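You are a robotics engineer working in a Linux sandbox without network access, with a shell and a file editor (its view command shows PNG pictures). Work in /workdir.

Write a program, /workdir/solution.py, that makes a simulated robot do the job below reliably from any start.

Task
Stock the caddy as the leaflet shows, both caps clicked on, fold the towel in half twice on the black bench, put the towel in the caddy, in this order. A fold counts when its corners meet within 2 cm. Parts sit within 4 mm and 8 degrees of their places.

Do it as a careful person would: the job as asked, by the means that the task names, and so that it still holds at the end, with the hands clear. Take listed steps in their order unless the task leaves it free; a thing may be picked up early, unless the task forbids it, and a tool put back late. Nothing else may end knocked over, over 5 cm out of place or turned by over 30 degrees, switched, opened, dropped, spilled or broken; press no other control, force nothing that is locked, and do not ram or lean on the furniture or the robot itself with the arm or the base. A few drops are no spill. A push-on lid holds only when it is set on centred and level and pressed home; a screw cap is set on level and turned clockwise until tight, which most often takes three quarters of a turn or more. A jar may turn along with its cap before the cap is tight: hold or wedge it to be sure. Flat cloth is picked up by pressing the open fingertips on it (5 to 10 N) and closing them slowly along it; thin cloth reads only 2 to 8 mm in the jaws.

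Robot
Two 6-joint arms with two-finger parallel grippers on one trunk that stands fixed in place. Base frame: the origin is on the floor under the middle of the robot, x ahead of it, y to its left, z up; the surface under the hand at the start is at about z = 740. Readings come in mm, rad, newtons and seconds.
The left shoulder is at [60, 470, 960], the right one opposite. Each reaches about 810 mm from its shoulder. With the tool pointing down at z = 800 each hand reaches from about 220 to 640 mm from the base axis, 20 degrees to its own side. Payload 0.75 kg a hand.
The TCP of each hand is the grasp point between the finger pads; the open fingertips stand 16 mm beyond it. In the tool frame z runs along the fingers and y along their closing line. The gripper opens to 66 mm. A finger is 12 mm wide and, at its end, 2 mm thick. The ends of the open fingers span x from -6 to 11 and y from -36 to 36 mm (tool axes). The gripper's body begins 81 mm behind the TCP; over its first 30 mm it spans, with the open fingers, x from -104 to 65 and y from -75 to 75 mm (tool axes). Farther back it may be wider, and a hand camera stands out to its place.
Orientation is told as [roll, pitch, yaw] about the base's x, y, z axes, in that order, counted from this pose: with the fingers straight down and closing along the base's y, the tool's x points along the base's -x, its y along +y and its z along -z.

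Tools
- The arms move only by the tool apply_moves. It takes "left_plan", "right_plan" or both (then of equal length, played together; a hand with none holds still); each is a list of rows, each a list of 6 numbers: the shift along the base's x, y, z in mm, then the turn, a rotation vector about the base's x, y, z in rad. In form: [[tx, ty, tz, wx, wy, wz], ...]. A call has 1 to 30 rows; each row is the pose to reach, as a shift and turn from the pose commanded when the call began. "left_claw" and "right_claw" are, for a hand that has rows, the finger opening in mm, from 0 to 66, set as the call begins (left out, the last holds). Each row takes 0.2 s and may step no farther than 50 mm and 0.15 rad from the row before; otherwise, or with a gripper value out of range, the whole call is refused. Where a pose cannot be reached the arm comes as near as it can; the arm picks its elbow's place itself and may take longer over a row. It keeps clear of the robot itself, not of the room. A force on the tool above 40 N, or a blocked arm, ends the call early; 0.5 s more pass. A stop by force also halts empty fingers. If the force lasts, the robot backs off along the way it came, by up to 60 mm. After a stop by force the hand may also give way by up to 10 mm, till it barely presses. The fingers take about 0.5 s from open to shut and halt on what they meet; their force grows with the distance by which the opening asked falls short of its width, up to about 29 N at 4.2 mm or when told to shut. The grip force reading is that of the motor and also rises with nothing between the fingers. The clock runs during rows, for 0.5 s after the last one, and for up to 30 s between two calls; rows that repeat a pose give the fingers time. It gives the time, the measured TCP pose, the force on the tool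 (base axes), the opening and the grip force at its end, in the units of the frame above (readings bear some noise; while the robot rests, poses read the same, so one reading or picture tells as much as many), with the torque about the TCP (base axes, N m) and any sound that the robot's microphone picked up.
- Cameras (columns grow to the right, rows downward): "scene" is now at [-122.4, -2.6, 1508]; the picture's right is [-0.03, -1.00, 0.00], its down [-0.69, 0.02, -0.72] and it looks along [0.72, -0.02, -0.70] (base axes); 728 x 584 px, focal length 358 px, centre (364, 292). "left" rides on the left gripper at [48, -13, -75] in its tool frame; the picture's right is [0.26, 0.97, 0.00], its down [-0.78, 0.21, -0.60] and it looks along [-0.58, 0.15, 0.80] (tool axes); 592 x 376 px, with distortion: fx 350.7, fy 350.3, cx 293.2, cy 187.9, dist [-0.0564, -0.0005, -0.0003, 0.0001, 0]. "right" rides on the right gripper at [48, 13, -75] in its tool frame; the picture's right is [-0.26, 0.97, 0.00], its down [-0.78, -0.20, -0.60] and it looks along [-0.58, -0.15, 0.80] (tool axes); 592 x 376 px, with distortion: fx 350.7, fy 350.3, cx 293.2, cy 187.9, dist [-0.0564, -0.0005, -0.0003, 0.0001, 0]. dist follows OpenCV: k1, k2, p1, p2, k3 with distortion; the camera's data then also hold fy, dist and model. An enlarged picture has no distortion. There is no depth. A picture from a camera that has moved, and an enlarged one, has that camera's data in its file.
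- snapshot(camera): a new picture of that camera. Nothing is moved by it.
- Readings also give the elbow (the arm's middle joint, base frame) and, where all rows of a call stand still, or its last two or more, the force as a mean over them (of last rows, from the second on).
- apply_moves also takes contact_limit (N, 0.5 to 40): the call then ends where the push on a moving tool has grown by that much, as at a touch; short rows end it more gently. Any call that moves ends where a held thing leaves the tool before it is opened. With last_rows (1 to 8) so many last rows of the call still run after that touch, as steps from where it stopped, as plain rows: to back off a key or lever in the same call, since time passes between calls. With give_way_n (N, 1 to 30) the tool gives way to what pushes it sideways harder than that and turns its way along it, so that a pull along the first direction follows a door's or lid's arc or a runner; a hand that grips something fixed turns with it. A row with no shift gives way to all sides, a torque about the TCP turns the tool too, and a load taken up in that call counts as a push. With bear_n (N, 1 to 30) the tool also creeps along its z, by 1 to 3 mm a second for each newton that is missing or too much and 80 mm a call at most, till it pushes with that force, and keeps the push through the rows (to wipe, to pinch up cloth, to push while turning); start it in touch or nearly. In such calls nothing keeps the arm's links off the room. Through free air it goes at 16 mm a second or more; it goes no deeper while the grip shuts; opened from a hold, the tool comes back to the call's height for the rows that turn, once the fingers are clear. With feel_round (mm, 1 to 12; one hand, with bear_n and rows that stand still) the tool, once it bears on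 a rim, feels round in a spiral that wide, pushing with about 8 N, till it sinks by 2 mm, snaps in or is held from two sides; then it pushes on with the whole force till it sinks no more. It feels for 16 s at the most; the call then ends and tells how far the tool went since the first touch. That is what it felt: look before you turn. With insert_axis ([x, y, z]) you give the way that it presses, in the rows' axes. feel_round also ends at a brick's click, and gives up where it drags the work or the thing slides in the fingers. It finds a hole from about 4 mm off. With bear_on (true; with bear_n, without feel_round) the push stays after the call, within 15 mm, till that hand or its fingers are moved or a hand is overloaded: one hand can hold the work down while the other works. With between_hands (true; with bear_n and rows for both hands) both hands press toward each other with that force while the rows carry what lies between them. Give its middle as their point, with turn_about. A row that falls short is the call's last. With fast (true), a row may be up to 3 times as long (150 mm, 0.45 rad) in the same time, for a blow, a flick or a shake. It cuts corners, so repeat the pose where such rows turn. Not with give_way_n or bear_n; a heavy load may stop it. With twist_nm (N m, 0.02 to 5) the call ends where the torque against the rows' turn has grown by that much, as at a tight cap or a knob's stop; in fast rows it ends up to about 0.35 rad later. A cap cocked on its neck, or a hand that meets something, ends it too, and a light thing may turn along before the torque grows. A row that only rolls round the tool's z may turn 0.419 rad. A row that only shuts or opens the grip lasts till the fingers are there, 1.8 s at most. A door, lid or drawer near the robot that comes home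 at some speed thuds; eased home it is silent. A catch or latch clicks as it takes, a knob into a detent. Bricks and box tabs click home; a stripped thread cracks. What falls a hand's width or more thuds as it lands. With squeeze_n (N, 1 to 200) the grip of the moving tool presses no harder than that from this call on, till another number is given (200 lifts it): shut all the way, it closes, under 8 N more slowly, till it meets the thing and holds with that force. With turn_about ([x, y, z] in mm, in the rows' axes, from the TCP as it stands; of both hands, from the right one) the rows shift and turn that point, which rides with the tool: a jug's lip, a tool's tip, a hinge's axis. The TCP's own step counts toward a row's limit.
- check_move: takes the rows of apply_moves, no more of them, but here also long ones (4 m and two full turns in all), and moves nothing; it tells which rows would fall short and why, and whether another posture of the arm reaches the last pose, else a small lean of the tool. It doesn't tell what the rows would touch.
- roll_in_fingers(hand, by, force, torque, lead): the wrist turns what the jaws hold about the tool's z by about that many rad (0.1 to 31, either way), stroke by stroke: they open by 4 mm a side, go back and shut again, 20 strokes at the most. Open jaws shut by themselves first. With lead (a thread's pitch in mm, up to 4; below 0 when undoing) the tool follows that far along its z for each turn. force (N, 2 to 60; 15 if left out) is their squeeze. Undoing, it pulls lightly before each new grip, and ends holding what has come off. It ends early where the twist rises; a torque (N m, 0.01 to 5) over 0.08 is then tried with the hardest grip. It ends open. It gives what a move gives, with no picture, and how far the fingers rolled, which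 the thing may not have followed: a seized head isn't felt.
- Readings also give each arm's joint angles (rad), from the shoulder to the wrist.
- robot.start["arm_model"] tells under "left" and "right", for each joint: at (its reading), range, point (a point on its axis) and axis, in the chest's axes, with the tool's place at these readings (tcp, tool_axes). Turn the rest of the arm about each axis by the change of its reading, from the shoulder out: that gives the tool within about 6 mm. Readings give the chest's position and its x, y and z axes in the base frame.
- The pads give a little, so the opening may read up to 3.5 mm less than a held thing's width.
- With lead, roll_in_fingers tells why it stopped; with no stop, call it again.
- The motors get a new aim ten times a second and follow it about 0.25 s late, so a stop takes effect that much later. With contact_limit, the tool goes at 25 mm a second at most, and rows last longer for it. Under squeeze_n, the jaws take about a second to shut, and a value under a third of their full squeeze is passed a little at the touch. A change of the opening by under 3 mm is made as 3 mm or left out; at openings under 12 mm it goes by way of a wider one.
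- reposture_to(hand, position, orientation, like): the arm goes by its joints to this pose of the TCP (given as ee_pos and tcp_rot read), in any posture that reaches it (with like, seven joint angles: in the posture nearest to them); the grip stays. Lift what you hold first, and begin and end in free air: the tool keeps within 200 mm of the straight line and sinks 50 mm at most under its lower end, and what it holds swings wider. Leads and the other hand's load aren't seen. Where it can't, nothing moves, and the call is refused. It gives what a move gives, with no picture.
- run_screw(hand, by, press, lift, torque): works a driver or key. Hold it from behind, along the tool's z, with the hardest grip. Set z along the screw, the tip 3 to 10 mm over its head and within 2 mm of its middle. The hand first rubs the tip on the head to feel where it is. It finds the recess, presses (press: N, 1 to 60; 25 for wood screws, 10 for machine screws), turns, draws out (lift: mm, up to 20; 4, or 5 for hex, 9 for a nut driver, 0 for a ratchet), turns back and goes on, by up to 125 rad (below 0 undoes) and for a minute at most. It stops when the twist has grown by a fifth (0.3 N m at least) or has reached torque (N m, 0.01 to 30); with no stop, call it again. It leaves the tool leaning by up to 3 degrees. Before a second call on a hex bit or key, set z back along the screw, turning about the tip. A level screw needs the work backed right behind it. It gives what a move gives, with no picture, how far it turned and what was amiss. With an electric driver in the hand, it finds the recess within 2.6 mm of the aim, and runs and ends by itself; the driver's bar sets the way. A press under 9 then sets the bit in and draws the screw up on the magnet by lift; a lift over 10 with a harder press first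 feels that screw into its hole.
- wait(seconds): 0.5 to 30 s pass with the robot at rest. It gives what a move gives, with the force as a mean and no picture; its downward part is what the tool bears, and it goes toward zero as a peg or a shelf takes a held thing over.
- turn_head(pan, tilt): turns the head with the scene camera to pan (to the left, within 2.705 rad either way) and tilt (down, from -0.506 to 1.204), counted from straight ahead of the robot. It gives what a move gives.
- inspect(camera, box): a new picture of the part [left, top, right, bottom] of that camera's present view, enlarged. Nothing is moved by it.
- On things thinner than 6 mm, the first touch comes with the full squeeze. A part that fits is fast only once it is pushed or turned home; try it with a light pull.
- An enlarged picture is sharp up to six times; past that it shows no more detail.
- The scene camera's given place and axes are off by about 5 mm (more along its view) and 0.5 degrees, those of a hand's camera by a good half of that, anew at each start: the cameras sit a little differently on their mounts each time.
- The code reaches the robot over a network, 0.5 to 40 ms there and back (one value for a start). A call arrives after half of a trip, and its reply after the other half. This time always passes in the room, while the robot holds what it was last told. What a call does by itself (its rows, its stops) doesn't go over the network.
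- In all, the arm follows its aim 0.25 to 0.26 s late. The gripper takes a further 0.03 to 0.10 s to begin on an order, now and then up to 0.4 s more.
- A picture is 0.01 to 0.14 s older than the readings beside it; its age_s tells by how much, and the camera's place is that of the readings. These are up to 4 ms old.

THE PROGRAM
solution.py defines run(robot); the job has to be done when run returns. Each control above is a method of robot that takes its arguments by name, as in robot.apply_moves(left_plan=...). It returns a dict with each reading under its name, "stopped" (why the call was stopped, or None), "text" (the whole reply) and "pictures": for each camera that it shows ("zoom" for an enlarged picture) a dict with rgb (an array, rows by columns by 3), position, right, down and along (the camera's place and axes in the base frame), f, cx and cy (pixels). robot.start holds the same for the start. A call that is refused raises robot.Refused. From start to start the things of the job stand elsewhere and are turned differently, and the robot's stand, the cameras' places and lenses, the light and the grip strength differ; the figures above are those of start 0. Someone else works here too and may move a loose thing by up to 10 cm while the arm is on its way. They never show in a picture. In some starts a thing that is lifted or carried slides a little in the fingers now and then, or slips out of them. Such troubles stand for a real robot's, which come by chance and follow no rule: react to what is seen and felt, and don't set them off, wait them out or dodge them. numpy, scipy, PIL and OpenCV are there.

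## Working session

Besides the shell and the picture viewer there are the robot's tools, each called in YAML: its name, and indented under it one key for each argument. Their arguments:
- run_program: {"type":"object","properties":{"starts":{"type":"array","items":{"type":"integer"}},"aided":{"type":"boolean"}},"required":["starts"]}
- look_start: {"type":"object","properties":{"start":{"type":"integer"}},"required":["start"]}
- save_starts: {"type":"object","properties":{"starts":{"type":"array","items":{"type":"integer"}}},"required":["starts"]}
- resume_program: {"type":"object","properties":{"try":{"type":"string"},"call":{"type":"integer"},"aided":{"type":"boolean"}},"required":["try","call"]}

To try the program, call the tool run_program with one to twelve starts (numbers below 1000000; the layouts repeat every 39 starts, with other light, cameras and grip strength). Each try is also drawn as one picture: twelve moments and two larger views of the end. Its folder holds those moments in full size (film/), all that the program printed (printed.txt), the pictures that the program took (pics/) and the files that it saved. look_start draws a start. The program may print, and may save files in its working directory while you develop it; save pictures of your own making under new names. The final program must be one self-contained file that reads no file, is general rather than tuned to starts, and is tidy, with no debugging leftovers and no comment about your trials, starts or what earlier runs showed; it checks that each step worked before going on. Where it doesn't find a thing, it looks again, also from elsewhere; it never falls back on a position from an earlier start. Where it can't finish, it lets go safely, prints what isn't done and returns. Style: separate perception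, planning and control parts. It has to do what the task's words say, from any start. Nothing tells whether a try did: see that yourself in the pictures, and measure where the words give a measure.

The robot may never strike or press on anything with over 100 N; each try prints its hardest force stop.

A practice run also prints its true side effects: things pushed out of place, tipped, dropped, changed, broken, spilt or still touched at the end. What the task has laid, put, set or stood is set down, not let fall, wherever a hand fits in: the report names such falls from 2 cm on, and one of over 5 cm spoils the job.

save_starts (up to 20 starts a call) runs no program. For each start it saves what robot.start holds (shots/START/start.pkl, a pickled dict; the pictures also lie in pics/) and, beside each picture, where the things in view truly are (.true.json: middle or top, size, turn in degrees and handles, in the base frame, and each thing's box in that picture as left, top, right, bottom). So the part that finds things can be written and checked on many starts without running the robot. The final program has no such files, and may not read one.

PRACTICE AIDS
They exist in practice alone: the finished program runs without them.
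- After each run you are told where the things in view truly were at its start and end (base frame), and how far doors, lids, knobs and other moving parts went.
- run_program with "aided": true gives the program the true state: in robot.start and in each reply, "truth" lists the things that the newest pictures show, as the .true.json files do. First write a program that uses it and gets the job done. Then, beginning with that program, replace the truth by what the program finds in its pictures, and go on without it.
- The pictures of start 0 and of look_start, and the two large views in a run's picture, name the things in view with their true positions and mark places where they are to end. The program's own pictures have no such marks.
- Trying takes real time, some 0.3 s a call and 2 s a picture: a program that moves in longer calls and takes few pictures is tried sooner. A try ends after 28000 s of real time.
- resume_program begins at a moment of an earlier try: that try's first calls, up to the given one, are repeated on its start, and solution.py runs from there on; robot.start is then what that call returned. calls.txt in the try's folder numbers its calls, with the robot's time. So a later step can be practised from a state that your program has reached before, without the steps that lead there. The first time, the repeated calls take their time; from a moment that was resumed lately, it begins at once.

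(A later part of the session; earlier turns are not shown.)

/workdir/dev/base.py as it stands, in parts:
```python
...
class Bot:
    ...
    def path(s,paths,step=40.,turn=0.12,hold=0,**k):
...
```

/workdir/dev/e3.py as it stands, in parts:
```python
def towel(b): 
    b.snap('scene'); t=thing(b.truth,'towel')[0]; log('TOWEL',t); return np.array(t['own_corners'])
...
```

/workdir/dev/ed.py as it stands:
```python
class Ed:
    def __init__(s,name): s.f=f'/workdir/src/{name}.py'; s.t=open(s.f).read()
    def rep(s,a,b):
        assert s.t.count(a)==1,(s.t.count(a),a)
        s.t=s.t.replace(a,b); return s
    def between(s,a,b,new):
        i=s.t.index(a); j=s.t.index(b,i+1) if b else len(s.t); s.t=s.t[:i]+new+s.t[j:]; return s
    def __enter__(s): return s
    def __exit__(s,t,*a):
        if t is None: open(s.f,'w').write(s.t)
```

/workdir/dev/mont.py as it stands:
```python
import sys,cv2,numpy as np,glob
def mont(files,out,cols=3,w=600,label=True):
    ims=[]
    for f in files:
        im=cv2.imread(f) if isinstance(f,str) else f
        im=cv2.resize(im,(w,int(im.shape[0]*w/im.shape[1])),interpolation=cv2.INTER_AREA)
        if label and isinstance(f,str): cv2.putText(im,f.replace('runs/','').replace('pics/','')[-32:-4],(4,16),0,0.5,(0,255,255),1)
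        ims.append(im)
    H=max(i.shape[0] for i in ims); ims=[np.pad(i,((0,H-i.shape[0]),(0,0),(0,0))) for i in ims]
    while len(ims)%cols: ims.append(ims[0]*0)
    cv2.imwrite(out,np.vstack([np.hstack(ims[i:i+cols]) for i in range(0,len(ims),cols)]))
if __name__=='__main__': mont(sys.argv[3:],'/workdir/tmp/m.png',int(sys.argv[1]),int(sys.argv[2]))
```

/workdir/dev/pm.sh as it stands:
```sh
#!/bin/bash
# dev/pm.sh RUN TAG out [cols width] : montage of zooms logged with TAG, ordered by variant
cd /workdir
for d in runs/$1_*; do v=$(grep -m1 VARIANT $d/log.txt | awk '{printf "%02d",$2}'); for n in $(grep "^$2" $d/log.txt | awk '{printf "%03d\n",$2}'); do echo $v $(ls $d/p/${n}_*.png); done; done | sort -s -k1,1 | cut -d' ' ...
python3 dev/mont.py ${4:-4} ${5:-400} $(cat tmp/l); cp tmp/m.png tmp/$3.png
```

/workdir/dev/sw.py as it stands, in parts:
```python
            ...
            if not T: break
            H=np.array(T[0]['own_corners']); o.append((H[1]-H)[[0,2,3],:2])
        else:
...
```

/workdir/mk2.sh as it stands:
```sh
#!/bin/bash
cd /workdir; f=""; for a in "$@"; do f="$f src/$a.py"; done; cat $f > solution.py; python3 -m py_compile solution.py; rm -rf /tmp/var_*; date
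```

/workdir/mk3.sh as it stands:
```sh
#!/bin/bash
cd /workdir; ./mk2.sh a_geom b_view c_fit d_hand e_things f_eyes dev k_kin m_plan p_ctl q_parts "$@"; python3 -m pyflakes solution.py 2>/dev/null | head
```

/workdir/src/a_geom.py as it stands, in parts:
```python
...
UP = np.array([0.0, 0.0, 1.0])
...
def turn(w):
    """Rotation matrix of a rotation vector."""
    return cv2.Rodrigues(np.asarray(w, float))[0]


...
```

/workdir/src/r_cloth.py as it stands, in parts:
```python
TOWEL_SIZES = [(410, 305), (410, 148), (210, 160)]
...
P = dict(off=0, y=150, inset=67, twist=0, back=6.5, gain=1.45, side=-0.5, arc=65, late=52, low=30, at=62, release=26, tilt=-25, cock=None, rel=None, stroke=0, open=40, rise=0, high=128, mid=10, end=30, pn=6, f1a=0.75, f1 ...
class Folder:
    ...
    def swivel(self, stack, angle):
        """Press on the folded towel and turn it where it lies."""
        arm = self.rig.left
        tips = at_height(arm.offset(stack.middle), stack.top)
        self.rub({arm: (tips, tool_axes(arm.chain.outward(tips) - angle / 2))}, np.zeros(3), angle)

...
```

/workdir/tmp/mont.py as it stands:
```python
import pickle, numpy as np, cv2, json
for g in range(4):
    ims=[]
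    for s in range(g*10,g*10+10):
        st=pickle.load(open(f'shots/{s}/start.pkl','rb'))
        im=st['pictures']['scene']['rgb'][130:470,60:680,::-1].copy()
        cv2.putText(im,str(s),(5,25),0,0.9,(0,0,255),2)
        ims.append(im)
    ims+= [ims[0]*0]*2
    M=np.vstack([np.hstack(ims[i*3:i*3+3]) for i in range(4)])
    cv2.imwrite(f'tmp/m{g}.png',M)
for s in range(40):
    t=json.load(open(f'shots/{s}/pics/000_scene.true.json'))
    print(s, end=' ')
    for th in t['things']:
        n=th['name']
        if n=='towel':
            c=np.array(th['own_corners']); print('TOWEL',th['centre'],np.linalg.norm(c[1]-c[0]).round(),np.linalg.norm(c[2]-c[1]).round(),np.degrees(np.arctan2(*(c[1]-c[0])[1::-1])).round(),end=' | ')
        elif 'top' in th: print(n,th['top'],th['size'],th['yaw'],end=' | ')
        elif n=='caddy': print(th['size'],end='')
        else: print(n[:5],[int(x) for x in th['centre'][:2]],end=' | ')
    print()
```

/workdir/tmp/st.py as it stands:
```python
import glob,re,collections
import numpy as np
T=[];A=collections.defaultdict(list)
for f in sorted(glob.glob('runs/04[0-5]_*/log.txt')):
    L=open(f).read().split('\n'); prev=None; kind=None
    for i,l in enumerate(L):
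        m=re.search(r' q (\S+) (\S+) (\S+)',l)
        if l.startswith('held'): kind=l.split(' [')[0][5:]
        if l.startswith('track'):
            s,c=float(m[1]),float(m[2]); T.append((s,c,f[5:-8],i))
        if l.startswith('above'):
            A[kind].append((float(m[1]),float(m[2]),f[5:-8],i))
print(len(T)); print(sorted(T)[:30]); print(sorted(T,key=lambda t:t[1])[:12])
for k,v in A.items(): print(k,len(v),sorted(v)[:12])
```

```bash
cd /workdir && python3 - <<'E'
import sys; sys.path.insert(0,'dev')
from ed import Ed
with Ed('r_cloth') as e:
    e.rep("f1keep=0)", "sw=np.pi)")
    e.rep("self.swivel(towel, np.pi)", 'self.swivel(towel, P["sw"])')
    e.rep("np.allclose([towel.length, towel.width], TOWEL_SIZES[folds], atol=35)", "np.allclose(sorted([towel.length, towel.width], reverse=True), TOWEL_SIZES[folds], atol=35)")
with Ed('dev') as e:
    e.rep("((H-H[1])*(-1 if flip else 1))[[0,2,3],:2].round())", "((H-H[1])@turn(P['sw']*flip*UP))[[0,2,3],:2].round())")
E
sed -i 's/o.append((H\[1\]-H)\[\[0,2,3\],:2\])/o.append(((H-H[1])@ROT)[[0,2,3],:2])/; s/^R=\[\]/R=[]; import os; a=float(os.environ.get("SW",np.pi)); ROT=np.array([[np.cos(a),-np.sin(a),0],[np.sin(a),np.cos(a),0],[0,0,1]]).round()/' dev/sw.py
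cat > src/x_v.py <<'E'
B={"sw":np.pi/2}
VARS=[{**B,"at":at,"high":h,"tilt":t,"mid":-10} for at,h,t in ((75,70,-25),(75,105,-25),(100,70,-25),(100,105,-25),(90,90,0),(90,90,-40))]
E
./mk3.sh r_cloth x_v s_job x_k; rm -rf /tmp/var_k; sed -n '/^class Towel/,$p' src/e_things.py
```

```text
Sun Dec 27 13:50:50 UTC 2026
class Towel:
    """The outline of the towel, lying so many layers thick."""

    def __init__(self, view, layers=1, base=BENCH):
        pixels = largest_outline(towel_tint(view) > 0.5)
        if pixels is None:
            raise Failure("the towel is not to be seen")
        self.top = base + layers * TOWEL_THICKNESS
        outline = view.at_level(pixels, self.top)
        outward = np.cross(np.roll(outline, -6, 0) - np.roll(outline, 6, 0), UP)
        outward *= np.sign(((outline - outline.mean(0)) * outward).sum())
        facing = ((view.eye - outline) * outward).sum(1) > 0
        outline[facing] = view.at_level(pixels[facing], base + 1.5)
        self.outline = outline * [1, 1, 0] + self.top * UP
        self.sighted = in_plain_sight(view, pixels)
        self.polygon = np.float32(self.outline[:, :2])
        self.area = cv2.contourArea(self.polygon)
        middle, lengthwise, self.length, self.width = enclosing_box(self.outline)
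        self.middle = at_height(middle, self.top)
        self.left = max([lengthwise, -lengthwise, np.cross(UP, lengthwise), np.cross(lengthwise, UP)], key=lambda v: v[1])
        self.ahead = np.cross(self.left, UP)

    def corner(self, ahead, left):
        """The corner that lies farthest that way; each sign is 1 or -1."""
        return self.outline[np.argmax(self.outline @ (ahead * self.ahead + left * self.left))]

    def midway(self, a, b):
        """The point halfway along a short edge, from its near corner to its far one, and its direction there.

        Where the robot's stand hides the near corner, the way is measured from the far one.
        """
        first, last = (int(np.linalg.norm(self.outline - corner, axis=1).argmin()) for corner in (a, b))
        ring, count = np.roll(self.outline, -first, 0), (last - first) % len(self.outline)
        run = ring[:count + 1] if count < len(ring) / 2 else np.roll(ring, -1, 0)[count - 1:][::-1]
        run = run[np.linspace(0, len(run) - 1, 9).astype(int)]
        marks = np.r_[0, np.cumsum(np.linalg.norm(np.diff(run, axis=0), axis=1))]
        whole = TOWEL_WIDTH if a[0] < STAND_SHADOW else marks[-1]
        before, middle, after = (vec(*(np.interp(share * whole, marks + whole - marks[-1], column) for column in run.T))
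                                 for share in (0.25, 0.5, 0.75))
        return middle, unit(after - before)

    def depth(self, point):
        """How far inside the outline a point lies; below 0 outside."""
        return cv2.pointPolygonTest(self.polygon, (float(point[0]), float(point[1])), True)

    def edge(self, point, way, half_width=10.0, span=40.0):
        """Where the line that runs this way through a point near the edge crosses it."""
        offsets = self.outline - point
        near = self.sighted & (np.abs(offsets @ np.cross(UP, way)) < half_width) & (np.abs(offsets @ way) < span)
        if near.sum() < 4:
            raise Failure("the towel's edge is not where it should be")
        return at_height(point + np.median(offsets[near] @ way) * way, self.top)
```

run_program:
  starts: [23,1,9,15,27,37,62,40,48,54,66,76]
  aided: true

```text
start 23: the program ran to its end; ended at 198 s after 129 calls; force stops 0; side effects: none; picture: runs/064_start23/film.png
truly, at the start (base frame, mm): round brush middle [291.0, 258.0, 768.0], turned -108.0 degrees; red tape roll middle [744.0, 230.0, 749.0], turned -55.0 degrees; blue tape roll middle [450.0, 245.0, 749.0], turned 56.0 degrees; waste bag roll middle [440.0, 438.0, 770.0], turned -33.0 degrees; peg cap middle [629.0, 247.0, 748.0], turned -99.0 degrees; peg cap middle [562.0, 209.0, 748.0], turned -4.0 degrees; towel middle [432.0, -39.0, 743.0], its own corners [[295.0, 180.0, 743.0], [267.0, -221.0, 743.0], [563.0, -251.0, 743.0], [590.0, 150.0, 743.0]], 100% lying open; black bench top [564.0, -30.0, 740.0], turned 0.0 degrees; caddy top [410.0, -375.0, 744.0], turned -90.0 degrees; caddy middle [448.0, -375.0, 790.0], turned -90.0 degrees
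truly, at the end (base frame, mm): round brush middle [348.0, 518.0, 768.0], turned -107.0 degrees; red tape roll middle [744.0, 230.0, 749.0], turned -55.0 degrees; blue tape roll middle [405.0, 541.0, 749.0], turned 69.0 degrees; waste bag roll middle [440.0, 438.0, 770.0], turned -33.0 degrees; peg cap middle [629.0, 247.0, 748.0], turned -99.0 degrees; peg cap middle [474.0, 514.0, 748.0], turned -6.0 degrees; towel middle [410.0, -389.0, 758.0], its own corners [[508.0, -368.0, 767.0], [506.0, -340.0, 747.0], [521.0, -342.0, 749.0], [516.0, -364.0, 760.0]], 27% lying open; black bench top [564.0, -30.0, 740.0], turned 0.0 degrees; caddy top [410.0, -375.0, 744.0], turned -90.0 degrees; caddy middle [448.0, -375.0, 790.0], turned -90.0 degrees

start 1: the program ran to its end; ended at 198 s after 130 calls; force stops 0; side effects: none; picture: runs/064_start1/film.png
truly, at the start (base frame, mm): round brush middle [244.0, 275.0, 768.0], turned 168.0 degrees; red tape roll middle [540.0, 407.0, 749.0], turned -113.0 degrees; blue tape roll middle [335.0, 242.0, 749.0], turned -109.0 degrees; waste bag roll middle [310.0, 405.0, 770.0], turned 28.0 degrees; peg cap middle [614.0, 235.0, 748.0], turned -56.0 degrees; peg cap middle [620.0, 350.0, 748.0], turned 21.0 degrees; towel middle [419.0, -24.0, 743.0], its own corners [[274.0, 190.0, 743.0], [261.0, -212.0, 743.0], [557.0, -231.0, 743.0], [571.0, 170.0, 743.0]], 100% lying open; black bench top [514.0, -30.0, 740.0], turned 0.0 degrees; caddy top [360.0, -375.0, 744.0], turned -90.0 degrees; caddy middle [398.0, -375.0, 790.0], turned -90.0 degrees
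truly, at the end (base frame, mm): round brush middle [244.0, 275.0, 768.0], turned 168.0 degrees; red tape roll middle [408.0, 515.0, 749.0], turned -114.0 degrees; blue tape roll middle [465.0, 515.0, 749.0], turned -109.0 degrees; waste bag roll middle [345.0, 515.0, 770.0], turned 28.0 degrees; peg cap middle [614.0, 235.0, 748.0], turned -56.0 degrees; peg cap middle [620.0, 350.0, 748.0], turned 21.0 degrees; towel middle [349.0, -410.0, 759.0], its own corners [[433.0, -342.0, 765.0], [431.0, -341.0, 747.0], [438.0, -342.0, 752.0], [442.0, -341.0, 759.0]], 25% lying open; black bench top [514.0, -30.0, 740.0], turned 0.0 degrees; caddy top [360.0, -375.0, 744.0], turned -90.0 degrees; caddy middle [398.0, -375.0, 790.0], turned -90.0 degrees; leaflet middle [713.0, -358.0, 873.0], turned -93.0 degrees

start 9: the program ran to its end; ended at 191 s after 130 calls; force stops 0; side effects: none; picture: runs/064_start9/film.png
truly, at the start (base frame, mm): round brush middle [609.0, 299.0, 768.0], turned 67.0 degrees; red tape roll middle [354.0, 438.0, 749.0], turned -143.0 degrees; blue tape roll middle [387.0, 243.0, 749.0], turned 163.0 degrees; waste bag roll middle [280.0, 439.0, 770.0], turned -11.0 degrees; peg cap middle [248.0, 339.0, 748.0], turned 49.0 degrees; peg cap middle [434.0, 389.0, 748.0], turned -149.0 degrees; towel middle [452.0, -9.0, 743.0], its own corners [[294.0, 196.0, 743.0], [305.0, -206.0, 743.0], [602.0, -208.0, 743.0], [591.0, 194.0, 743.0]], 100% lying open; black bench top [514.0, -30.0, 740.0], turned 0.0 degrees; caddy top [360.0, -375.0, 744.0], turned -90.0 degrees; caddy middle [398.0, -375.0, 790.0], turned -90.0 degrees
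truly, at the end (base frame, mm): round brush middle [609.0, 299.0, 768.0], turned 67.0 degrees; red tape roll middle [354.0, 438.0, 749.0], turned -143.0 degrees; blue tape roll middle [345.0, 516.0, 749.0], turned 163.0 degrees; waste bag roll middle [280.0, 439.0, 770.0], turned -11.0 degrees; peg cap middle [248.0, 339.0, 748.0], turned 49.0 degrees; peg cap middle [406.0, 515.0, 748.0], turned -152.0 degrees; towel middle [350.0, -408.0, 760.0], its own corners [[449.0, -369.0, 765.0], [447.0, -372.0, 747.0], [461.0, -381.0, 750.0], [460.0, -380.0, 760.0]], 24% lying open; black bench top [514.0, -30.0, 740.0], turned 0.0 degrees; caddy top [360.0, -375.0, 744.0], turned -90.0 degrees; caddy middle [398.0, -375.0, 790.0], turned -90.0 degrees

start 15: the program ran to its end; ended at 221 s after 146 calls; force stops 2, the hardest at 40 N; side effects: none; picture: runs/064_start15/film.png
truly, at the start (base frame, mm): round brush middle [697.0, 350.0, 768.0], turned -23.0 degrees; red tape roll middle [594.0, 323.0, 749.0], turned 7.0 degrees; blue tape roll middle [426.0, 238.0, 749.0], turned -90.0 degrees; waste bag roll middle [565.0, 233.0, 770.0], turned -97.0 degrees; peg cap middle [333.0, 224.0, 748.0], turned 162.0 degrees; peg cap middle [680.0, 186.0, 748.0], turned -170.0 degrees; towel middle [467.0, -38.0, 743.0], its own corners [[307.0, 166.0, 743.0], [321.0, -236.0, 743.0], [618.0, -236.0, 743.0], [604.0, 166.0, 743.0]], 100% lying open; black bench top [614.0, -30.0, 740.0], turned 0.0 degrees; caddy top [460.0, -375.0, 744.0], turned -90.0 degrees; caddy middle [498.0, -375.0, 790.0], turned -90.0 degrees
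truly, at the end (base frame, mm): round brush middle [697.0, 350.0, 768.0], turned -23.0 degrees; red tape roll middle [594.0, 323.0, 749.0], turned 7.0 degrees; blue tape roll middle [406.0, 515.0, 749.0], turned -90.0 degrees; waste bag roll middle [616.0, 204.0, 770.0], turned -99.0 degrees; peg cap middle [463.0, 514.0, 748.0], turned 157.0 degrees; peg cap middle [680.0, 186.0, 748.0], turned -170.0 degrees; towel middle [462.0, 69.0, 752.0], its own corners [[554.0, 123.0, 762.0], [549.0, 135.0, 743.0], [560.0, 139.0, 748.0], [560.0, 143.0, 755.0]], 27% lying open; black bench top [614.0, -30.0, 740.0], turned 0.0 degrees; caddy top [460.0, -375.0, 744.0], turned -90.0 degrees; caddy middle [498.0, -375.0, 790.0], turned -90.0 degrees
Setback: a move was cut short (stopped in row 3 (right hand): the force on the tool passed its limit at 40 N (the readings are from after the stop); the commanded pose is now the measured one)
Setback: a move was cut short (stopped in row 3 (right hand): the force on the tool passed its limit at 40 N (the readings are from after the stop); the commanded pose is now the measured one)

start 27: the program ran to its end; ended at 191 s after 126 calls; force stops 0; side effects: none; picture: runs/064_start27/film.png
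truly, at the start (base frame, mm): round brush middle [417.0, 453.0, 768.0], turned -120.0 degrees; red tape roll middle [681.0, 152.0, 749.0], turned -125.0 degrees; blue tape roll middle [342.0, 334.0, 749.0], turned 35.0 degrees; waste bag roll middle [481.0, 223.0, 770.0], turned -109.0 degrees; peg cap middle [618.0, 357.0, 748.0], turned 127.0 degrees; peg cap middle [593.0, 235.0, 748.0], turned -39.0 degrees; towel middle [470.0, -26.0, 743.0], its own corners [[329.0, 191.0, 743.0], [309.0, -211.0, 743.0], [605.0, -236.0, 743.0], [625.0, 166.0, 743.0]], 100% lying open; black bench top [614.0, -30.0, 740.0], turned 0.0 degrees; caddy top [460.0, -375.0, 744.0], turned -90.0 degrees
truly, at the end (base frame, mm): round brush middle [416.0, 439.0, 768.0], turned -116.0 degrees; red tape roll middle [681.0, 152.0, 749.0], turned -125.0 degrees; blue tape roll middle [405.0, 514.0, 749.0], turned 34.0 degrees; waste bag roll middle [344.0, 515.0, 770.0], turned -110.0 degrees; peg cap middle [618.0, 357.0, 748.0], turned 127.0 degrees; peg cap middle [593.0, 235.0, 748.0], turned -39.0 degrees; towel middle [446.0, -402.0, 757.0], its own corners [[537.0, -339.0, 766.0], [530.0, -335.0, 747.0], [543.0, -333.0, 751.0], [549.0, -339.0, 759.0]], 26% lying open; black bench top [614.0, -30.0, 740.0], turned 0.0 degrees; caddy top [460.0, -375.0, 744.0], turned -90.0 degrees; caddy middle [497.0, -375.0, 790.0], turned -90.0 degrees

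start 37: the program ran to its end; ended at 207 s after 133 calls; force stops 0; side effects: none; picture: runs/064_start37/film.png
truly, at the start (base frame, mm): round brush middle [358.0, 423.0, 768.0], turned 113.0 degrees; red tape roll middle [572.0, 416.0, 749.0], turned 31.0 degrees; blue tape roll middle [478.0, 237.0, 749.0], turned -101.0 degrees; waste bag roll middle [501.0, 487.0, 770.0], turned -97.0 degrees; peg cap middle [356.0, 302.0, 748.0], turned 112.0 degrees; peg cap middle [563.0, 286.0, 748.0], turned -41.0 degrees; towel middle [516.0, -44.0, 743.0], its own corners [[365.0, 166.0, 743.0], [363.0, -236.0, 743.0], [660.0, -247.0, 743.0], [662.0, 154.0, 743.0]], 100% lying open; black bench top [614.0, -30.0, 740.0], turned 0.0 degrees; caddy top [460.0, -375.0, 744.0], turned -90.0 degrees; caddy middle [498.0, -375.0, 790.0], turned -90.0 degrees
truly, at the end (base frame, mm): round brush middle [346.0, 511.0, 768.0], turned 113.0 degrees; red tape roll middle [572.0, 416.0, 749.0], turned 31.0 degrees; blue tape roll middle [406.0, 514.0, 749.0], turned -101.0 degrees; waste bag roll middle [493.0, 487.0, 770.0], turned -98.0 degrees; peg cap middle [463.0, 515.0, 748.0], turned 111.0 degrees; towel middle [446.0, -403.0, 758.0], its own corners [[537.0, -352.0, 766.0], [530.0, -336.0, 747.0], [545.0, -333.0, 750.0], [540.0, -337.0, 759.0]], 26% lying open; black bench top [614.0, -30.0, 740.0], turned 0.0 degrees; caddy top [460.0, -375.0, 744.0], turned -90.0 degrees; caddy middle [497.0, -375.0, 790.0], turned -90.0 degrees

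start 62: the program ran to its end; ended at 206 s after 134 calls; force stops 0; side effects: none; picture: runs/064_start62/film.png
truly, at the start (base frame, mm): round brush middle [291.0, 258.0, 768.0], turned -108.0 degrees; red tape roll middle [744.0, 230.0, 749.0], turned -55.0 degrees; blue tape roll middle [450.0, 245.0, 749.0], turned 56.0 degrees; waste bag roll middle [440.0, 438.0, 770.0], turned -33.0 degrees; peg cap middle [629.0, 247.0, 748.0], turned -99.0 degrees; peg cap middle [562.0, 209.0, 748.0], turned -4.0 degrees; towel middle [432.0, -39.0, 743.0], its own corners [[295.0, 180.0, 743.0], [267.0, -221.0, 743.0], [563.0, -251.0, 743.0], [590.0, 150.0, 743.0]], 100% lying open; black bench top [564.0, -30.0, 740.0], turned 0.0 degrees; caddy top [410.0, -375.0, 744.0], turned -90.0 degrees; caddy middle [448.0, -375.0, 790.0], turned -90.0 degrees; leaflet middle [750.0, -371.0, 873.0], turned -83.0 degrees
truly, at the end (base frame, mm): round brush middle [350.0, 517.0, 768.0], turned -106.0 degrees; red tape roll middle [744.0, 230.0, 749.0], turned -55.0 degrees; blue tape roll middle [409.0, 516.0, 749.0], turned 58.0 degrees; waste bag roll middle [440.0, 438.0, 770.0], turned -33.0 degrees; peg cap middle [629.0, 247.0, 748.0], turned -99.0 degrees; peg cap middle [475.0, 515.0, 748.0], turned -13.0 degrees; towel middle [413.0, -397.0, 758.0], its own corners [[512.0, -354.0, 766.0], [504.0, -340.0, 747.0], [520.0, -347.0, 751.0], [523.0, -354.0, 759.0]], 25% lying open; black bench top [564.0, -30.0, 740.0], turned 0.0 degrees; caddy top [410.0, -375.0, 744.0], turned -90.0 degrees; caddy middle [447.0, -375.0, 790.0], turned -90.0 degrees

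start 40: the program ran to its end; ended at 196 s after 131 calls; force stops 0; side effects: none; picture: runs/064_start40/film.png
truly, at the start (base frame, mm): round brush middle [244.0, 275.0, 768.0], turned 168.0 degrees; red tape roll middle [540.0, 407.0, 749.0], turned -113.0 degrees; blue tape roll middle [335.0, 242.0, 749.0], turned -109.0 degrees; waste bag roll middle [310.0, 405.0, 770.0], turned 28.0 degrees; peg cap middle [614.0, 235.0, 748.0], turned -56.0 degrees; peg cap middle [620.0, 350.0, 748.0], turned 21.0 degrees; towel middle [419.0, -24.0, 743.0], its own corners [[274.0, 190.0, 743.0], [261.0, -212.0, 743.0], [557.0, -231.0, 743.0], [571.0, 170.0, 743.0]], 100% lying open; black bench top [514.0, -30.0, 740.0], turned 0.0 degrees; caddy top [360.0, -375.0, 744.0], turned -90.0 degrees; caddy middle [398.0, -375.0, 790.0], turned -90.0 degrees
truly, at the end (base frame, mm): round brush middle [244.0, 275.0, 768.0], turned 168.0 degrees; red tape roll middle [408.0, 514.0, 749.0], turned -114.0 degrees; blue tape roll middle [465.0, 515.0, 749.0], turned -115.0 degrees; waste bag roll middle [342.0, 516.0, 770.0], turned 28.0 degrees; peg cap middle [614.0, 235.0, 748.0], turned -56.0 degrees; peg cap middle [620.0, 350.0, 748.0], turned 21.0 degrees; towel middle [355.0, -402.0, 758.0], its own corners [[452.0, -358.0, 767.0], [444.0, -347.0, 747.0], [460.0, -350.0, 748.0], [464.0, -350.0, 759.0]], 26% lying open; black bench top [514.0, -30.0, 740.0], turned 0.0 degrees; caddy top [360.0, -375.0, 744.0], turned -90.0 degrees; caddy middle [398.0, -375.0, 790.0], turned -90.0 degrees; leaflet middle [713.0, -358.0, 873.0], turned -93.0 degrees

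start 48: the program ran to its end; ended at 185 s after 128 calls; force stops 0; side effects: none; picture: runs/064_start48/film.png
truly, at the start (base frame, mm): round brush middle [609.0, 299.0, 768.0], turned 67.0 degrees; red tape roll middle [354.0, 438.0, 749.0], turned -143.0 degrees; blue tape roll middle [387.0, 243.0, 749.0], turned 163.0 degrees; waste bag roll middle [280.0, 439.0, 770.0], turned -11.0 degrees; peg cap middle [248.0, 339.0, 748.0], turned 49.0 degrees; peg cap middle [434.0, 389.0, 748.0], turned -149.0 degrees; towel middle [452.0, -9.0, 743.0], its own corners [[294.0, 196.0, 743.0], [305.0, -206.0, 743.0], [602.0, -208.0, 743.0], [591.0, 194.0, 743.0]], 100% lying open; black bench top [514.0, -30.0, 740.0], turned 0.0 degrees; caddy top [360.0, -375.0, 744.0], turned -90.0 degrees; caddy middle [398.0, -375.0, 790.0], turned -90.0 degrees; leaflet middle [714.0, -281.0, 873.0], turned -88.0 degrees
truly, at the end (base frame, mm): round brush middle [609.0, 299.0, 768.0], turned 67.0 degrees; red tape roll middle [354.0, 438.0, 749.0], turned -143.0 degrees; blue tape roll middle [343.0, 515.0, 749.0], turned 163.0 degrees; waste bag roll middle [280.0, 439.0, 770.0], turned -11.0 degrees; peg cap middle [248.0, 339.0, 748.0], turned 49.0 degrees; peg cap middle [405.0, 515.0, 748.0], turned -149.0 degrees; towel middle [353.0, -394.0, 758.0], its own corners [[455.0, -345.0, 762.0], [450.0, -356.0, 747.0], [464.0, -368.0, 749.0], [466.0, -355.0, 758.0]], 26% lying open; black bench top [514.0, -30.0, 740.0], turned 0.0 degrees; caddy top [360.0, -375.0, 744.0], turned -90.0 degrees; caddy middle [398.0, -375.0, 790.0], turned -90.0 degrees

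start 54: the program ran to its end; ended at 227 s after 154 calls; force stops 1, the hardest at 40 N; side effects: none; picture: runs/064_start54/film.png
truly, at the start (base frame, mm): round brush middle [697.0, 350.0, 768.0], turned -23.0 degrees; red tape roll middle [594.0, 323.0, 749.0], turned 7.0 degrees; blue tape roll middle [426.0, 238.0, 749.0], turned -90.0 degrees; waste bag roll middle [565.0, 233.0, 770.0], turned -97.0 degrees; peg cap middle [333.0, 224.0, 748.0], turned 162.0 degrees; peg cap middle [680.0, 186.0, 748.0], turned -170.0 degrees; towel middle [467.0, -38.0, 743.0], its own corners [[307.0, 166.0, 743.0], [321.0, -236.0, 743.0], [618.0, -236.0, 743.0], [604.0, 166.0, 743.0]], 100% lying open; black bench top [614.0, -30.0, 740.0], turned 0.0 degrees; caddy top [460.0, -375.0, 744.0], turned -90.0 degrees
truly, at the end (base frame, mm): round brush middle [697.0, 350.0, 768.0], turned -23.0 degrees; red tape roll middle [594.0, 323.0, 749.0], turned 7.0 degrees; blue tape roll middle [404.0, 513.0, 749.0], turned -90.0 degrees; waste bag roll middle [350.0, 511.0, 770.0], turned -94.0 degrees; peg cap middle [460.0, 515.0, 748.0], turned 162.0 degrees; peg cap middle [680.0, 186.0, 748.0], turned -170.0 degrees; towel middle [439.0, -397.0, 758.0], its own corners [[535.0, -357.0, 766.0], [523.0, -337.0, 747.0], [538.0, -340.0, 749.0], [539.0, -343.0, 760.0]], 24% lying open; black bench top [614.0, -30.0, 740.0], turned 0.0 degrees; caddy top [460.0, -375.0, 744.0], turned -90.0 degrees; caddy middle [498.0, -375.0, 790.0], turned -90.0 degrees
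Setback: a move was cut short (stopped in row 3 (right hand): the force on the tool passed its limit at 40 N (the readings are from after the stop); the commanded pose is now the measured one)

start 66: the program ran to its end; ended at 187 s after 128 calls; force stops 0; side effects: none; picture: runs/064_start66/film.png
truly, at the start (base frame, mm): round brush middle [417.0, 453.0, 768.0], turned -120.0 degrees; red tape roll middle [681.0, 152.0, 749.0], turned -125.0 degrees; blue tape roll middle [342.0, 334.0, 749.0], turned 35.0 degrees; waste bag roll middle [481.0, 223.0, 770.0], turned -109.0 degrees; peg cap middle [618.0, 357.0, 748.0], turned 127.0 degrees; peg cap middle [593.0, 235.0, 748.0], turned -39.0 degrees; towel middle [470.0, -26.0, 743.0], its own corners [[329.0, 191.0, 743.0], [309.0, -211.0, 743.0], [605.0, -236.0, 743.0], [625.0, 166.0, 743.0]], 100% lying open; black bench top [614.0, -30.0, 740.0], turned 0.0 degrees; caddy top [460.0, -375.0, 744.0], turned -90.0 degrees
truly, at the end (base frame, mm): round brush middle [417.0, 437.0, 768.0], turned -116.0 degrees; red tape roll middle [681.0, 152.0, 749.0], turned -125.0 degrees; blue tape roll middle [405.0, 515.0, 749.0], turned 34.0 degrees; waste bag roll middle [346.0, 517.0, 770.0], turned -110.0 degrees; peg cap middle [618.0, 357.0, 748.0], turned 127.0 degrees; peg cap middle [593.0, 235.0, 748.0], turned -39.0 degrees; towel middle [449.0, -400.0, 758.0], its own corners [[539.0, -348.0, 766.0], [533.0, -338.0, 747.0], [545.0, -336.0, 751.0], [549.0, -343.0, 760.0]], 25% lying open; black bench top [614.0, -30.0, 740.0], turned 0.0 degrees; caddy top [460.0, -375.0, 744.0], turned -90.0 degrees; caddy middle [498.0, -375.0, 790.0], turned -90.0 degrees

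start 76: the program ran to its end; ended at 209 s after 137 calls; force stops 0; side effects: none; picture: runs/064_start76/film.png
truly, at the start (base frame, mm): round brush middle [358.0, 423.0, 768.0], turned 113.0 degrees; red tape roll middle [572.0, 416.0, 749.0], turned 31.0 degrees; blue tape roll middle [478.0, 237.0, 749.0], turned -101.0 degrees; waste bag roll middle [501.0, 487.0, 770.0], turned -97.0 degrees; peg cap middle [356.0, 302.0, 748.0], turned 112.0 degrees; peg cap middle [563.0, 286.0, 748.0], turned -41.0 degrees; towel middle [516.0, -44.0, 743.0], its own corners [[365.0, 166.0, 743.0], [363.0, -236.0, 743.0], [660.0, -247.0, 743.0], [662.0, 154.0, 743.0]], 100% lying open; black bench top [614.0, -30.0, 740.0], turned 0.0 degrees; caddy top [460.0, -375.0, 744.0], turned -90.0 degrees
truly, at the end (base frame, mm): round brush middle [345.0, 513.0, 768.0], turned 114.0 degrees; red tape roll middle [572.0, 416.0, 749.0], turned 31.0 degrees; blue tape roll middle [405.0, 515.0, 749.0], turned -101.0 degrees; waste bag roll middle [470.0, 479.0, 756.0], turned -63.0 degrees; peg cap middle [464.0, 514.0, 748.0], turned 112.0 degrees; peg cap middle [524.0, 517.0, 748.0], turned -41.0 degrees; towel middle [455.0, -401.0, 759.0], its own corners [[546.0, -353.0, 766.0], [543.0, -340.0, 747.0], [556.0, -338.0, 751.0], [556.0, -346.0, 760.0]], 25% lying open; black bench top [614.0, -30.0, 740.0], turned 0.0 degrees; caddy top [460.0, -375.0, 744.0], turned -90.0 degrees; caddy middle [497.0, -375.0, 790.0], turned -90.0 degrees
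```

```bash
cd /workdir && python3 dev/st.py 064; grep -h FAIL runs/064*/log.txt; dev/pm.sh 064 PIC3 a 4 480
```

```text
run      var    | F1 L   R        | F2 top    2nd     3rd    | W-2                     | 3-W                     | spreads
064_1    75 105 |  10 -11   3  -8 |  -4  -2   3  -8   1 -14 |   2   3  -1   0  -1   1 |   1  -3  -3   1   0   2 | 14 14 11 6.3 8.7
064_23   100 105|   9 -13   1 -11 | -16  -1   1 -11 -13 -14 |   3   5  -1   0   0   2 | -15  -6  -2  -4 -11   2 | 20 20 29 6.3 10.1
064_27   75 70 -|   8 -12   6 -11 |  -3  -5   6 -11   2 -17 |   3   3  -1   0   0   1 |  -4  -5  -3  -2  -6  -3 | 17 16 19 6.3 8.4
064_37   75 105 |   6 -14   3 -13 |   2  -1   4 -13   6 -11 |   3   2  -2  -1  -1  -1 | -21  -8   1  -1  -6   2 | 14 15 21 6.2 8.4
064_40   75 70 -|   9 -14   5 -12 |   4  -2   5 -12   8 -14 |   1   1  -1  -1  -1   0 | -16  -7  -7  -3 -10  -6 | 16 16 20 6.5 9.0
064_48   100 70 |   8 -14  26 -31 |  21 -13  14 -25  26 -25 |   2  -1  -2  -2  -1  -3 | -12   9 -24  13 -24  12 | 36 38 25 6.2 12.5
064_54   90 90 0|   7 -14   6 -12 |   7  -5   5 -12   9 -17 |   1   1  -1  -1   0  -1 | -28  -8  -7  -2 -15   2 | 19 20 23 6.1 8.2
064_62   100 70 |   8 -13   1 -11 | -10  -4   2 -11  -6 -17 |   2   2  -1   0   0   0 |  -6  -6  -8  -5  -8  -2 | 18 18 24 6.5 10.7
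064_66   90 90 -|  10 -11   6  -9 |  -6  -3   6  -8   0 -15 |   3   1   0  -1   0  -1 |  -7  -4  -4  -3  -5   0 | 15 16 17 6.3 8.2
064_76   90 90 0|   7 -11   7 -13 |  -2  -1   8 -12   3 -12 |   2   3  -2  -1  -2  -1 | -13  -5  -4   0  -7   0 | 15 16 18 6.5 9.2
064_9    90 90 -|   8 -12   0 -10 | -11  -1  -1  -9  -7 -11 |   3   2  -1  -1   1   0 |  11  -3  -7  -4  -2  -2 | 13 13 17 6.8 14.8
F1 mean [  8.2 -12.6   5.8 -12.8] sd [1.2 1.2 6.8 5.9]
2 mean [ -1.6  -3.5   4.8 -12.    2.6 -15.2] sd [9.6 3.4 3.8 4.4 9.8 3.8]
W-2 mean [ 2.3  2.  -1.2 -0.7 -0.5 -0.3] sd [0.7 1.5 0.6 0.6 0.8 1.3]
3-W mean [-10.   -4.2  -6.2  -0.9  -8.5   0.6] sd [10.2  4.5  6.2  4.7  6.3  4.4]
3 mean [ -9.4  -5.6  -2.5 -13.6  -6.4 -14.8] sd [10.5  3.1  4.7  2.4  6.8  3.5]
RES FAIL 121 a move was cut short (stopped in row 3 (right hand): the force on the 
RES FAIL 141 a move was cut short (stopped in row 3 (right hand): the force on the 
RES FAIL 124 a move was cut short (stopped in row 3 (right hand): the force on the 
```

```bash
cd /workdir && SW=1.5708 python3 dev/sw.py 064; grep -B6 -A1 "RES FAIL" runs/064_start15/log.txt | cut -c1-260 | head -30; grep -A1 "VARIANT" runs/064_start{15,48,54}/log.txt
```

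```text
064_1   75 105 -25 -10 W   1  -8 -13 |   0   0   0 |  -4  -2  -1 |   3   3   4 |  -2   0  -1 || x   1   9  -9   0 end  -1  -2  -1  -7   0 -11 8.7 [1.8, 1.67, -8.26]
064_23  100 105 -25 -1 W   4 -11 -12 |  -4   0  -1 |   3  -3   6 |  -2  -1  -2 |  -3   0  -1 || x  -5   7 -17   0 end -28  -2  -2 -15 -24 -10 10.1 [-0.26, -1.07, -9.56]
064_27  75 70 -25 -10  W  -2 -11 -16 |   0   0   0 |  -3  -1  -2 |  -1  -1  -1 |  -1   0   0 || x   1   4  -9   0 end  -4  -7   2 -13  -4 -19 8.4 [-0.53, -0.31, -10.96]
064_37  75 105 -25 -10 W   1 -14 -12 |   1   1   2 |  -6  -3  -2 |  -1   2   3 |  -2  -1  -1 || x  -8  -1 -12   0 end -16  -7   3 -15  -1 -10 8.4 [0.15, -1.51, -8.26]
064_40  75 70 -25 -10  W  -1 -13 -14 |   2   0   0 |  -6  -3  -5 |  -1   0  -1 |  -2   0   0 || x  -3   1 -14   0 end -11  -8  -3 -16  -3 -20 9.0 [2.45, 0.8, -8.56]
064_48  100 70 -25 -10 W -14 -27 -28 |   3   0   3 |   8  12   8 |   0   1   2 |  -2   0  -1 || x   4  -5 -12   1 end  11  -5 -12 -14   1 -16 12.5 [-0.53, 0.24, -11.36]
064_54  90 90 0 -10    W  -4 -13 -18 |  -3   1   2 |  -3  -3   0 |  -1   0   1 |  -1   0  -1 || x -15  -2 -12   1 end -20 -12  -3 -15  -6 -16 8.2 [1.01, 2.37, -8.19]
064_62  100 70 -25 -10 W  -2 -11 -17 |   0   0   0 |  -2  -3  -1 |  -2  -1  -1 |  -2  -1   0 || x   2   5 -12  -1 end -14  -8  -7 -16 -14 -19 10.7 [1.31, 0.63, -9.56]
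064_66  90 90 -40 -10  W  -2  -9 -16 |   1   0   1 |  -5  -4  -2 |   2   1   2 |  -2   0  -1 || x  -2   4  -9   0 end -10  -6   2 -12  -5 -16 8.2 [0.42, 0.28, -11.06]
064_76  90 90 0 -10    W   2 -13 -13 |  -1   0   1 |  -2  -1   0 |  -1   1   0 |  -1   0  -1 || x  -1   1 -13   0 end -13  -3   2 -13  -6 -13 9.2 [1.52, 2.06, -7.86]
064_9   90 90 -40 -10  W   1 -10 -11 |   1   1   1 |  -5  -5  -4 |   3   0   2 |  -2   0  -1 || x   6  19 -12  -2 end   3  -2  -9 -14  -8 -13 14.8 [-1.84, -0.63, -10.96]
mean [[0.0, 0.3, 0.8], [-2.3, -1.5, -0.3], [-0.1, 0.5, 0.8], [-1.8, -0.2, -0.7]]
sd [[2.0, 0.4, 1.1], [4.0, 4.4, 3.7], [1.8, 1.2, 1.8], [0.6, 0.4, 0.4]]
 # 117 182.4 apply R [481.8, -9.3, 774.1] F [0.7, 2.1, 3.3] op 66.0  
 # 118 183.9 apply R [481.8, -9.8, 763.9] F [-9.6, -9.3, 17.4] op 66.0 {'bear_n': 12, 'insert_axis': [0.0, 0.0, -1.0]} 
pressed [0.1, -0.81, -9.7]
 # 119 188.0 apply R [490.2, 16.7, 769.2] F [-6.9, -7.9, 6.9] op 23.7 {'squeeze_n': 6, 'bear_n': 12, 'insert_axis': [0.0, 0.0, -1.0], 'right_claw': 0.0} ['right hand out of reach, approached as far as the arm can: row 8 (row 8: joint 2 at its end (1 is at the 
 # 120 188.9 apply R [491.1, 17.3, 766.2] F [7.3, 7.4, 11.1] op 8.1 {'right_claw': 0.0, 'squeeze_n': 200, 'bear_n': 12, 'insert_axis': [0.0, 0.0, -1.0]} 
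 # 121 190.0 apply R [488.8, 19.6, 787.8] F [-4.4, -4.4, -0.5] op 7.8  ['stopped in row 3 (right hand): the force on the tool passed its limit at 40 N (the readings are from after the stop); the commanded pose is now the measured one']
RES FAIL 121 a move was cut short (stopped in row 3 (right hand): the force on the 
PICF 122
--
 # 137 207.3 apply R [494.0, 4.3, 771.7] F [0.1, 0.3, 2.6] op 65.8  
 # 138 208.8 apply R [494.3, 4.0, 766.7] F [-12.4, -13.3, 19.2] op 66.0 {'bear_n': 12, 'insert_axis': [0.0, 0.0, -1.0]} 
pressed [-0.95, -1.32, -8.16]
 # 139 211.9 apply R [502.1, 29.3, 767.8] F [-3.2, -4.9, 6.0] op 35.9 {'squeeze_n': 6, 'bear_n': 12, 'insert_axis': [0.0, 0.0, -1.0], 'right_claw': 0.0} 
 # 140 213.1 apply R [503.6, 32.7, 769.4] F [-3.7, -5.7, 10.0] op 10.3 {'right_claw': 0.0, 'squeeze_n': 200, 'bear_n': 12, 'insert_axis': [0.0, 0.0, -1.0]} 
 # 141 214.3 apply R [498.4, 36.6, 805.2] F [-4.8, -4.6, 0.4] op 8.3  ['stopped in row 3 (right hand): the force on the tool passed its limit at 40 N (the readings are from after the stop); the commanded pose is now the measured one']
RES FAIL 141 a move was cut short (stopped in row 3 (right hand): the force on the 
PICF 142
runs/064_start15/log.txt:VARIANT 3
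runs/064_start15/log.txt-RES 100 105 -25 -10
--
runs/064_start48/log.txt:VARIANT 2
runs/064_start48/log.txt-RES 100 70 -25 -10
--
runs/064_start54/log.txt:VARIANT 4
runs/064_start54/log.txt-RES 90 90 0 -10
```

View /workdir/tmp/a.png

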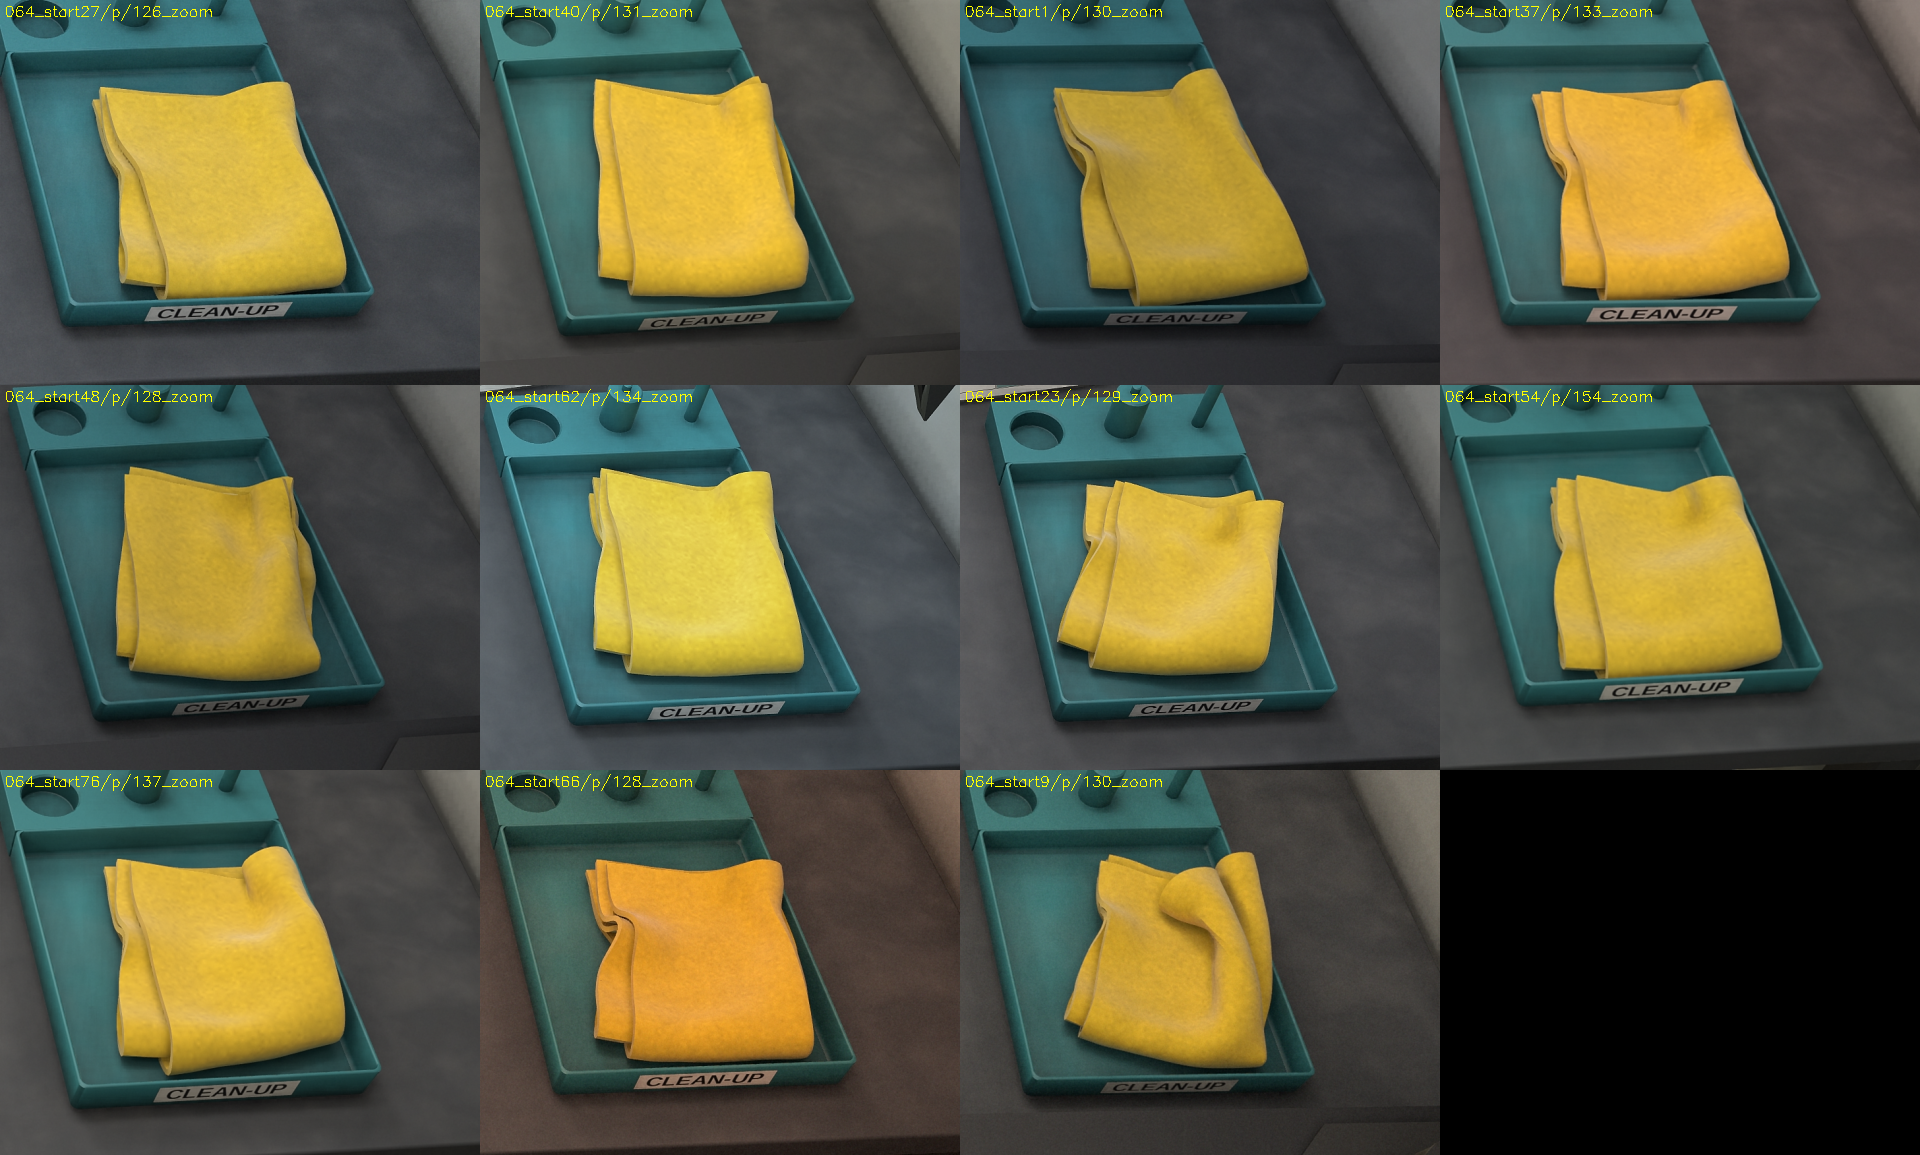

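```bash
cd /workdir; F=""; for r in 064_start48 049_start9 062_start15 062_start66; do n=$(grep "^PIC1" runs/$r/log.txt | tail -1 | awk '{printf "%03d",$2}'); F="$F $(ls runs/$r/p/${n}_*.png | head -1)"; done; python3 dev/mont.py 2 900 $F; grep -B22 -m1 "RES F1" runs/064_start48/log.txt | cut -c1-250
```

```text
settled 2 [0.9, 1.47]
 # 40 54.7 apply L [442.5, 169.1, 763.5] F [2.1, -1.1, 3.4] op 53.4 R [456.5, -192.5, 762.1] F [-4.2, -3.0, 2.9] op 54.1  
 # 41 56.2 apply L [442.9, 168.8, 759.4] F [-1.7, 1.3, 9.8] op 53.4 R [458.0, -191.7, 758.9] F [-8.3, -5.2, 9.6] op 53.8 {'bear_n': 3.5, 'insert_axis': [0.0, 0.0, -1.0]} 
pressed [0.86, -1.31, -3.6] [0.97, 1.32, -4.1]
 # 42 62.0 apply L [442.0, 167.3, 759.6] F [1.4, -0.7, 7.5] op 5.0 R [461.1, -191.5, 758.3] F [-3.6, -3.2, 7.2] op 5.0 {'squeeze_n': 6, 'bear_n': 3.5, 'insert_axis': [0.0, 0.0, -1.0], 'left_claw': 0.0, 'right_claw': 0.0} 
 # 43 62.9 apply L [442.1, 167.3, 759.6] F [-3.7, 3.2, 7.6] op 4.2 R [461.1, -191.5, 758.3] F [-1.6, -0.9, 5.6] op 4.0 {'left_claw': 0.0, 'right_claw': 0.0, 'squeeze_n': 200, 'bear_n': 3.5, 'insert_axis': [0.0, 0.0, -1.0]} 
 # 44 64.0 apply L [438.2, 169.2, 778.9] F [-0.8, -0.9, -4.3] op 4.2 R [457.4, -192.8, 777.5] F [0.3, 0.9, -5.1] op 4.0  
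RES op 4.2 4.0
 # 45 64.8 repos L [442.4, 165.9, 782.9] F [-1.6, 1.6, -5.4] op 4.2 {'hand': 'left'} 
 # 46 65.5 repos R [461.5, -190.0, 782.2] F [0.4, 0.8, -4.5] op 4.0 {'hand': 'right'} 
 # 47 69.5 apply L [503.9, 318.1, 905.1] F [6.2, -6.2, -3.9] op 4.0 R [499.5, -36.4, 902.4] F [-6.7, -9.8, -0.5] op 4.0  
 # 48 73.1 apply L [353.9, 316.4, 761.4] F [3.3, -2.6, 3.4] op 4.5 R [350.0, -35.8, 764.0] F [2.5, 5.1, 3.9] op 4.6  
 # 49 74.2 apply L [353.3, 317.6, 761.1] F [3.1, -1.3, 3.7] op 23.5 {'left_claw': 24.0} 
 # 50 75.9 apply L [321.8, 365.8, 787.4] F [1.5, -3.3, -6.8] op 24.3  
 # 51 77.2 apply L [319.7, 366.2, 821.9] F [-0.4, -0.6, -5.2] op 60.5 {'left_claw': 60.0} 
 # 52 78.4 apply R [354.0, -37.0, 767.3] F [2.4, -0.3, 7.3] op 22.1 {'right_claw': 24.0} 
 # 53 80.1 apply R [319.9, -86.2, 792.0] F [1.9, 8.2, -5.5] op 23.7  
 # 54 81.4 apply R [319.2, -88.4, 825.6] F [0.5, 2.5, -4.0] op 59.5 {'right_claw': 60.0} 
 # 55 86.8 apply L [340.1, 479.9, 1029.9] F [-5.9, -0.9, -5.2] op 60.5  
 # 56 92.1 apply R [339.3, -479.7, 1030.0] F [-7.5, 0.5, -4.6] op 59.5  
towel [436.7, 145.6, 752.0] 415.6 158.1 0.49 corners [359.6, 343.1] [356.8, -61.1] [508.0, -57.1] [506.9, 340.2] true [[490.0, 342.0, 743.0], [466.0, -37.0, 743.0], [492.0, -68.0, 756.0], [498.0, 328.0, 749.0]]
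RES is 416 158
RES F1 [8.0, -14.0] [26.0, -31.0]
```

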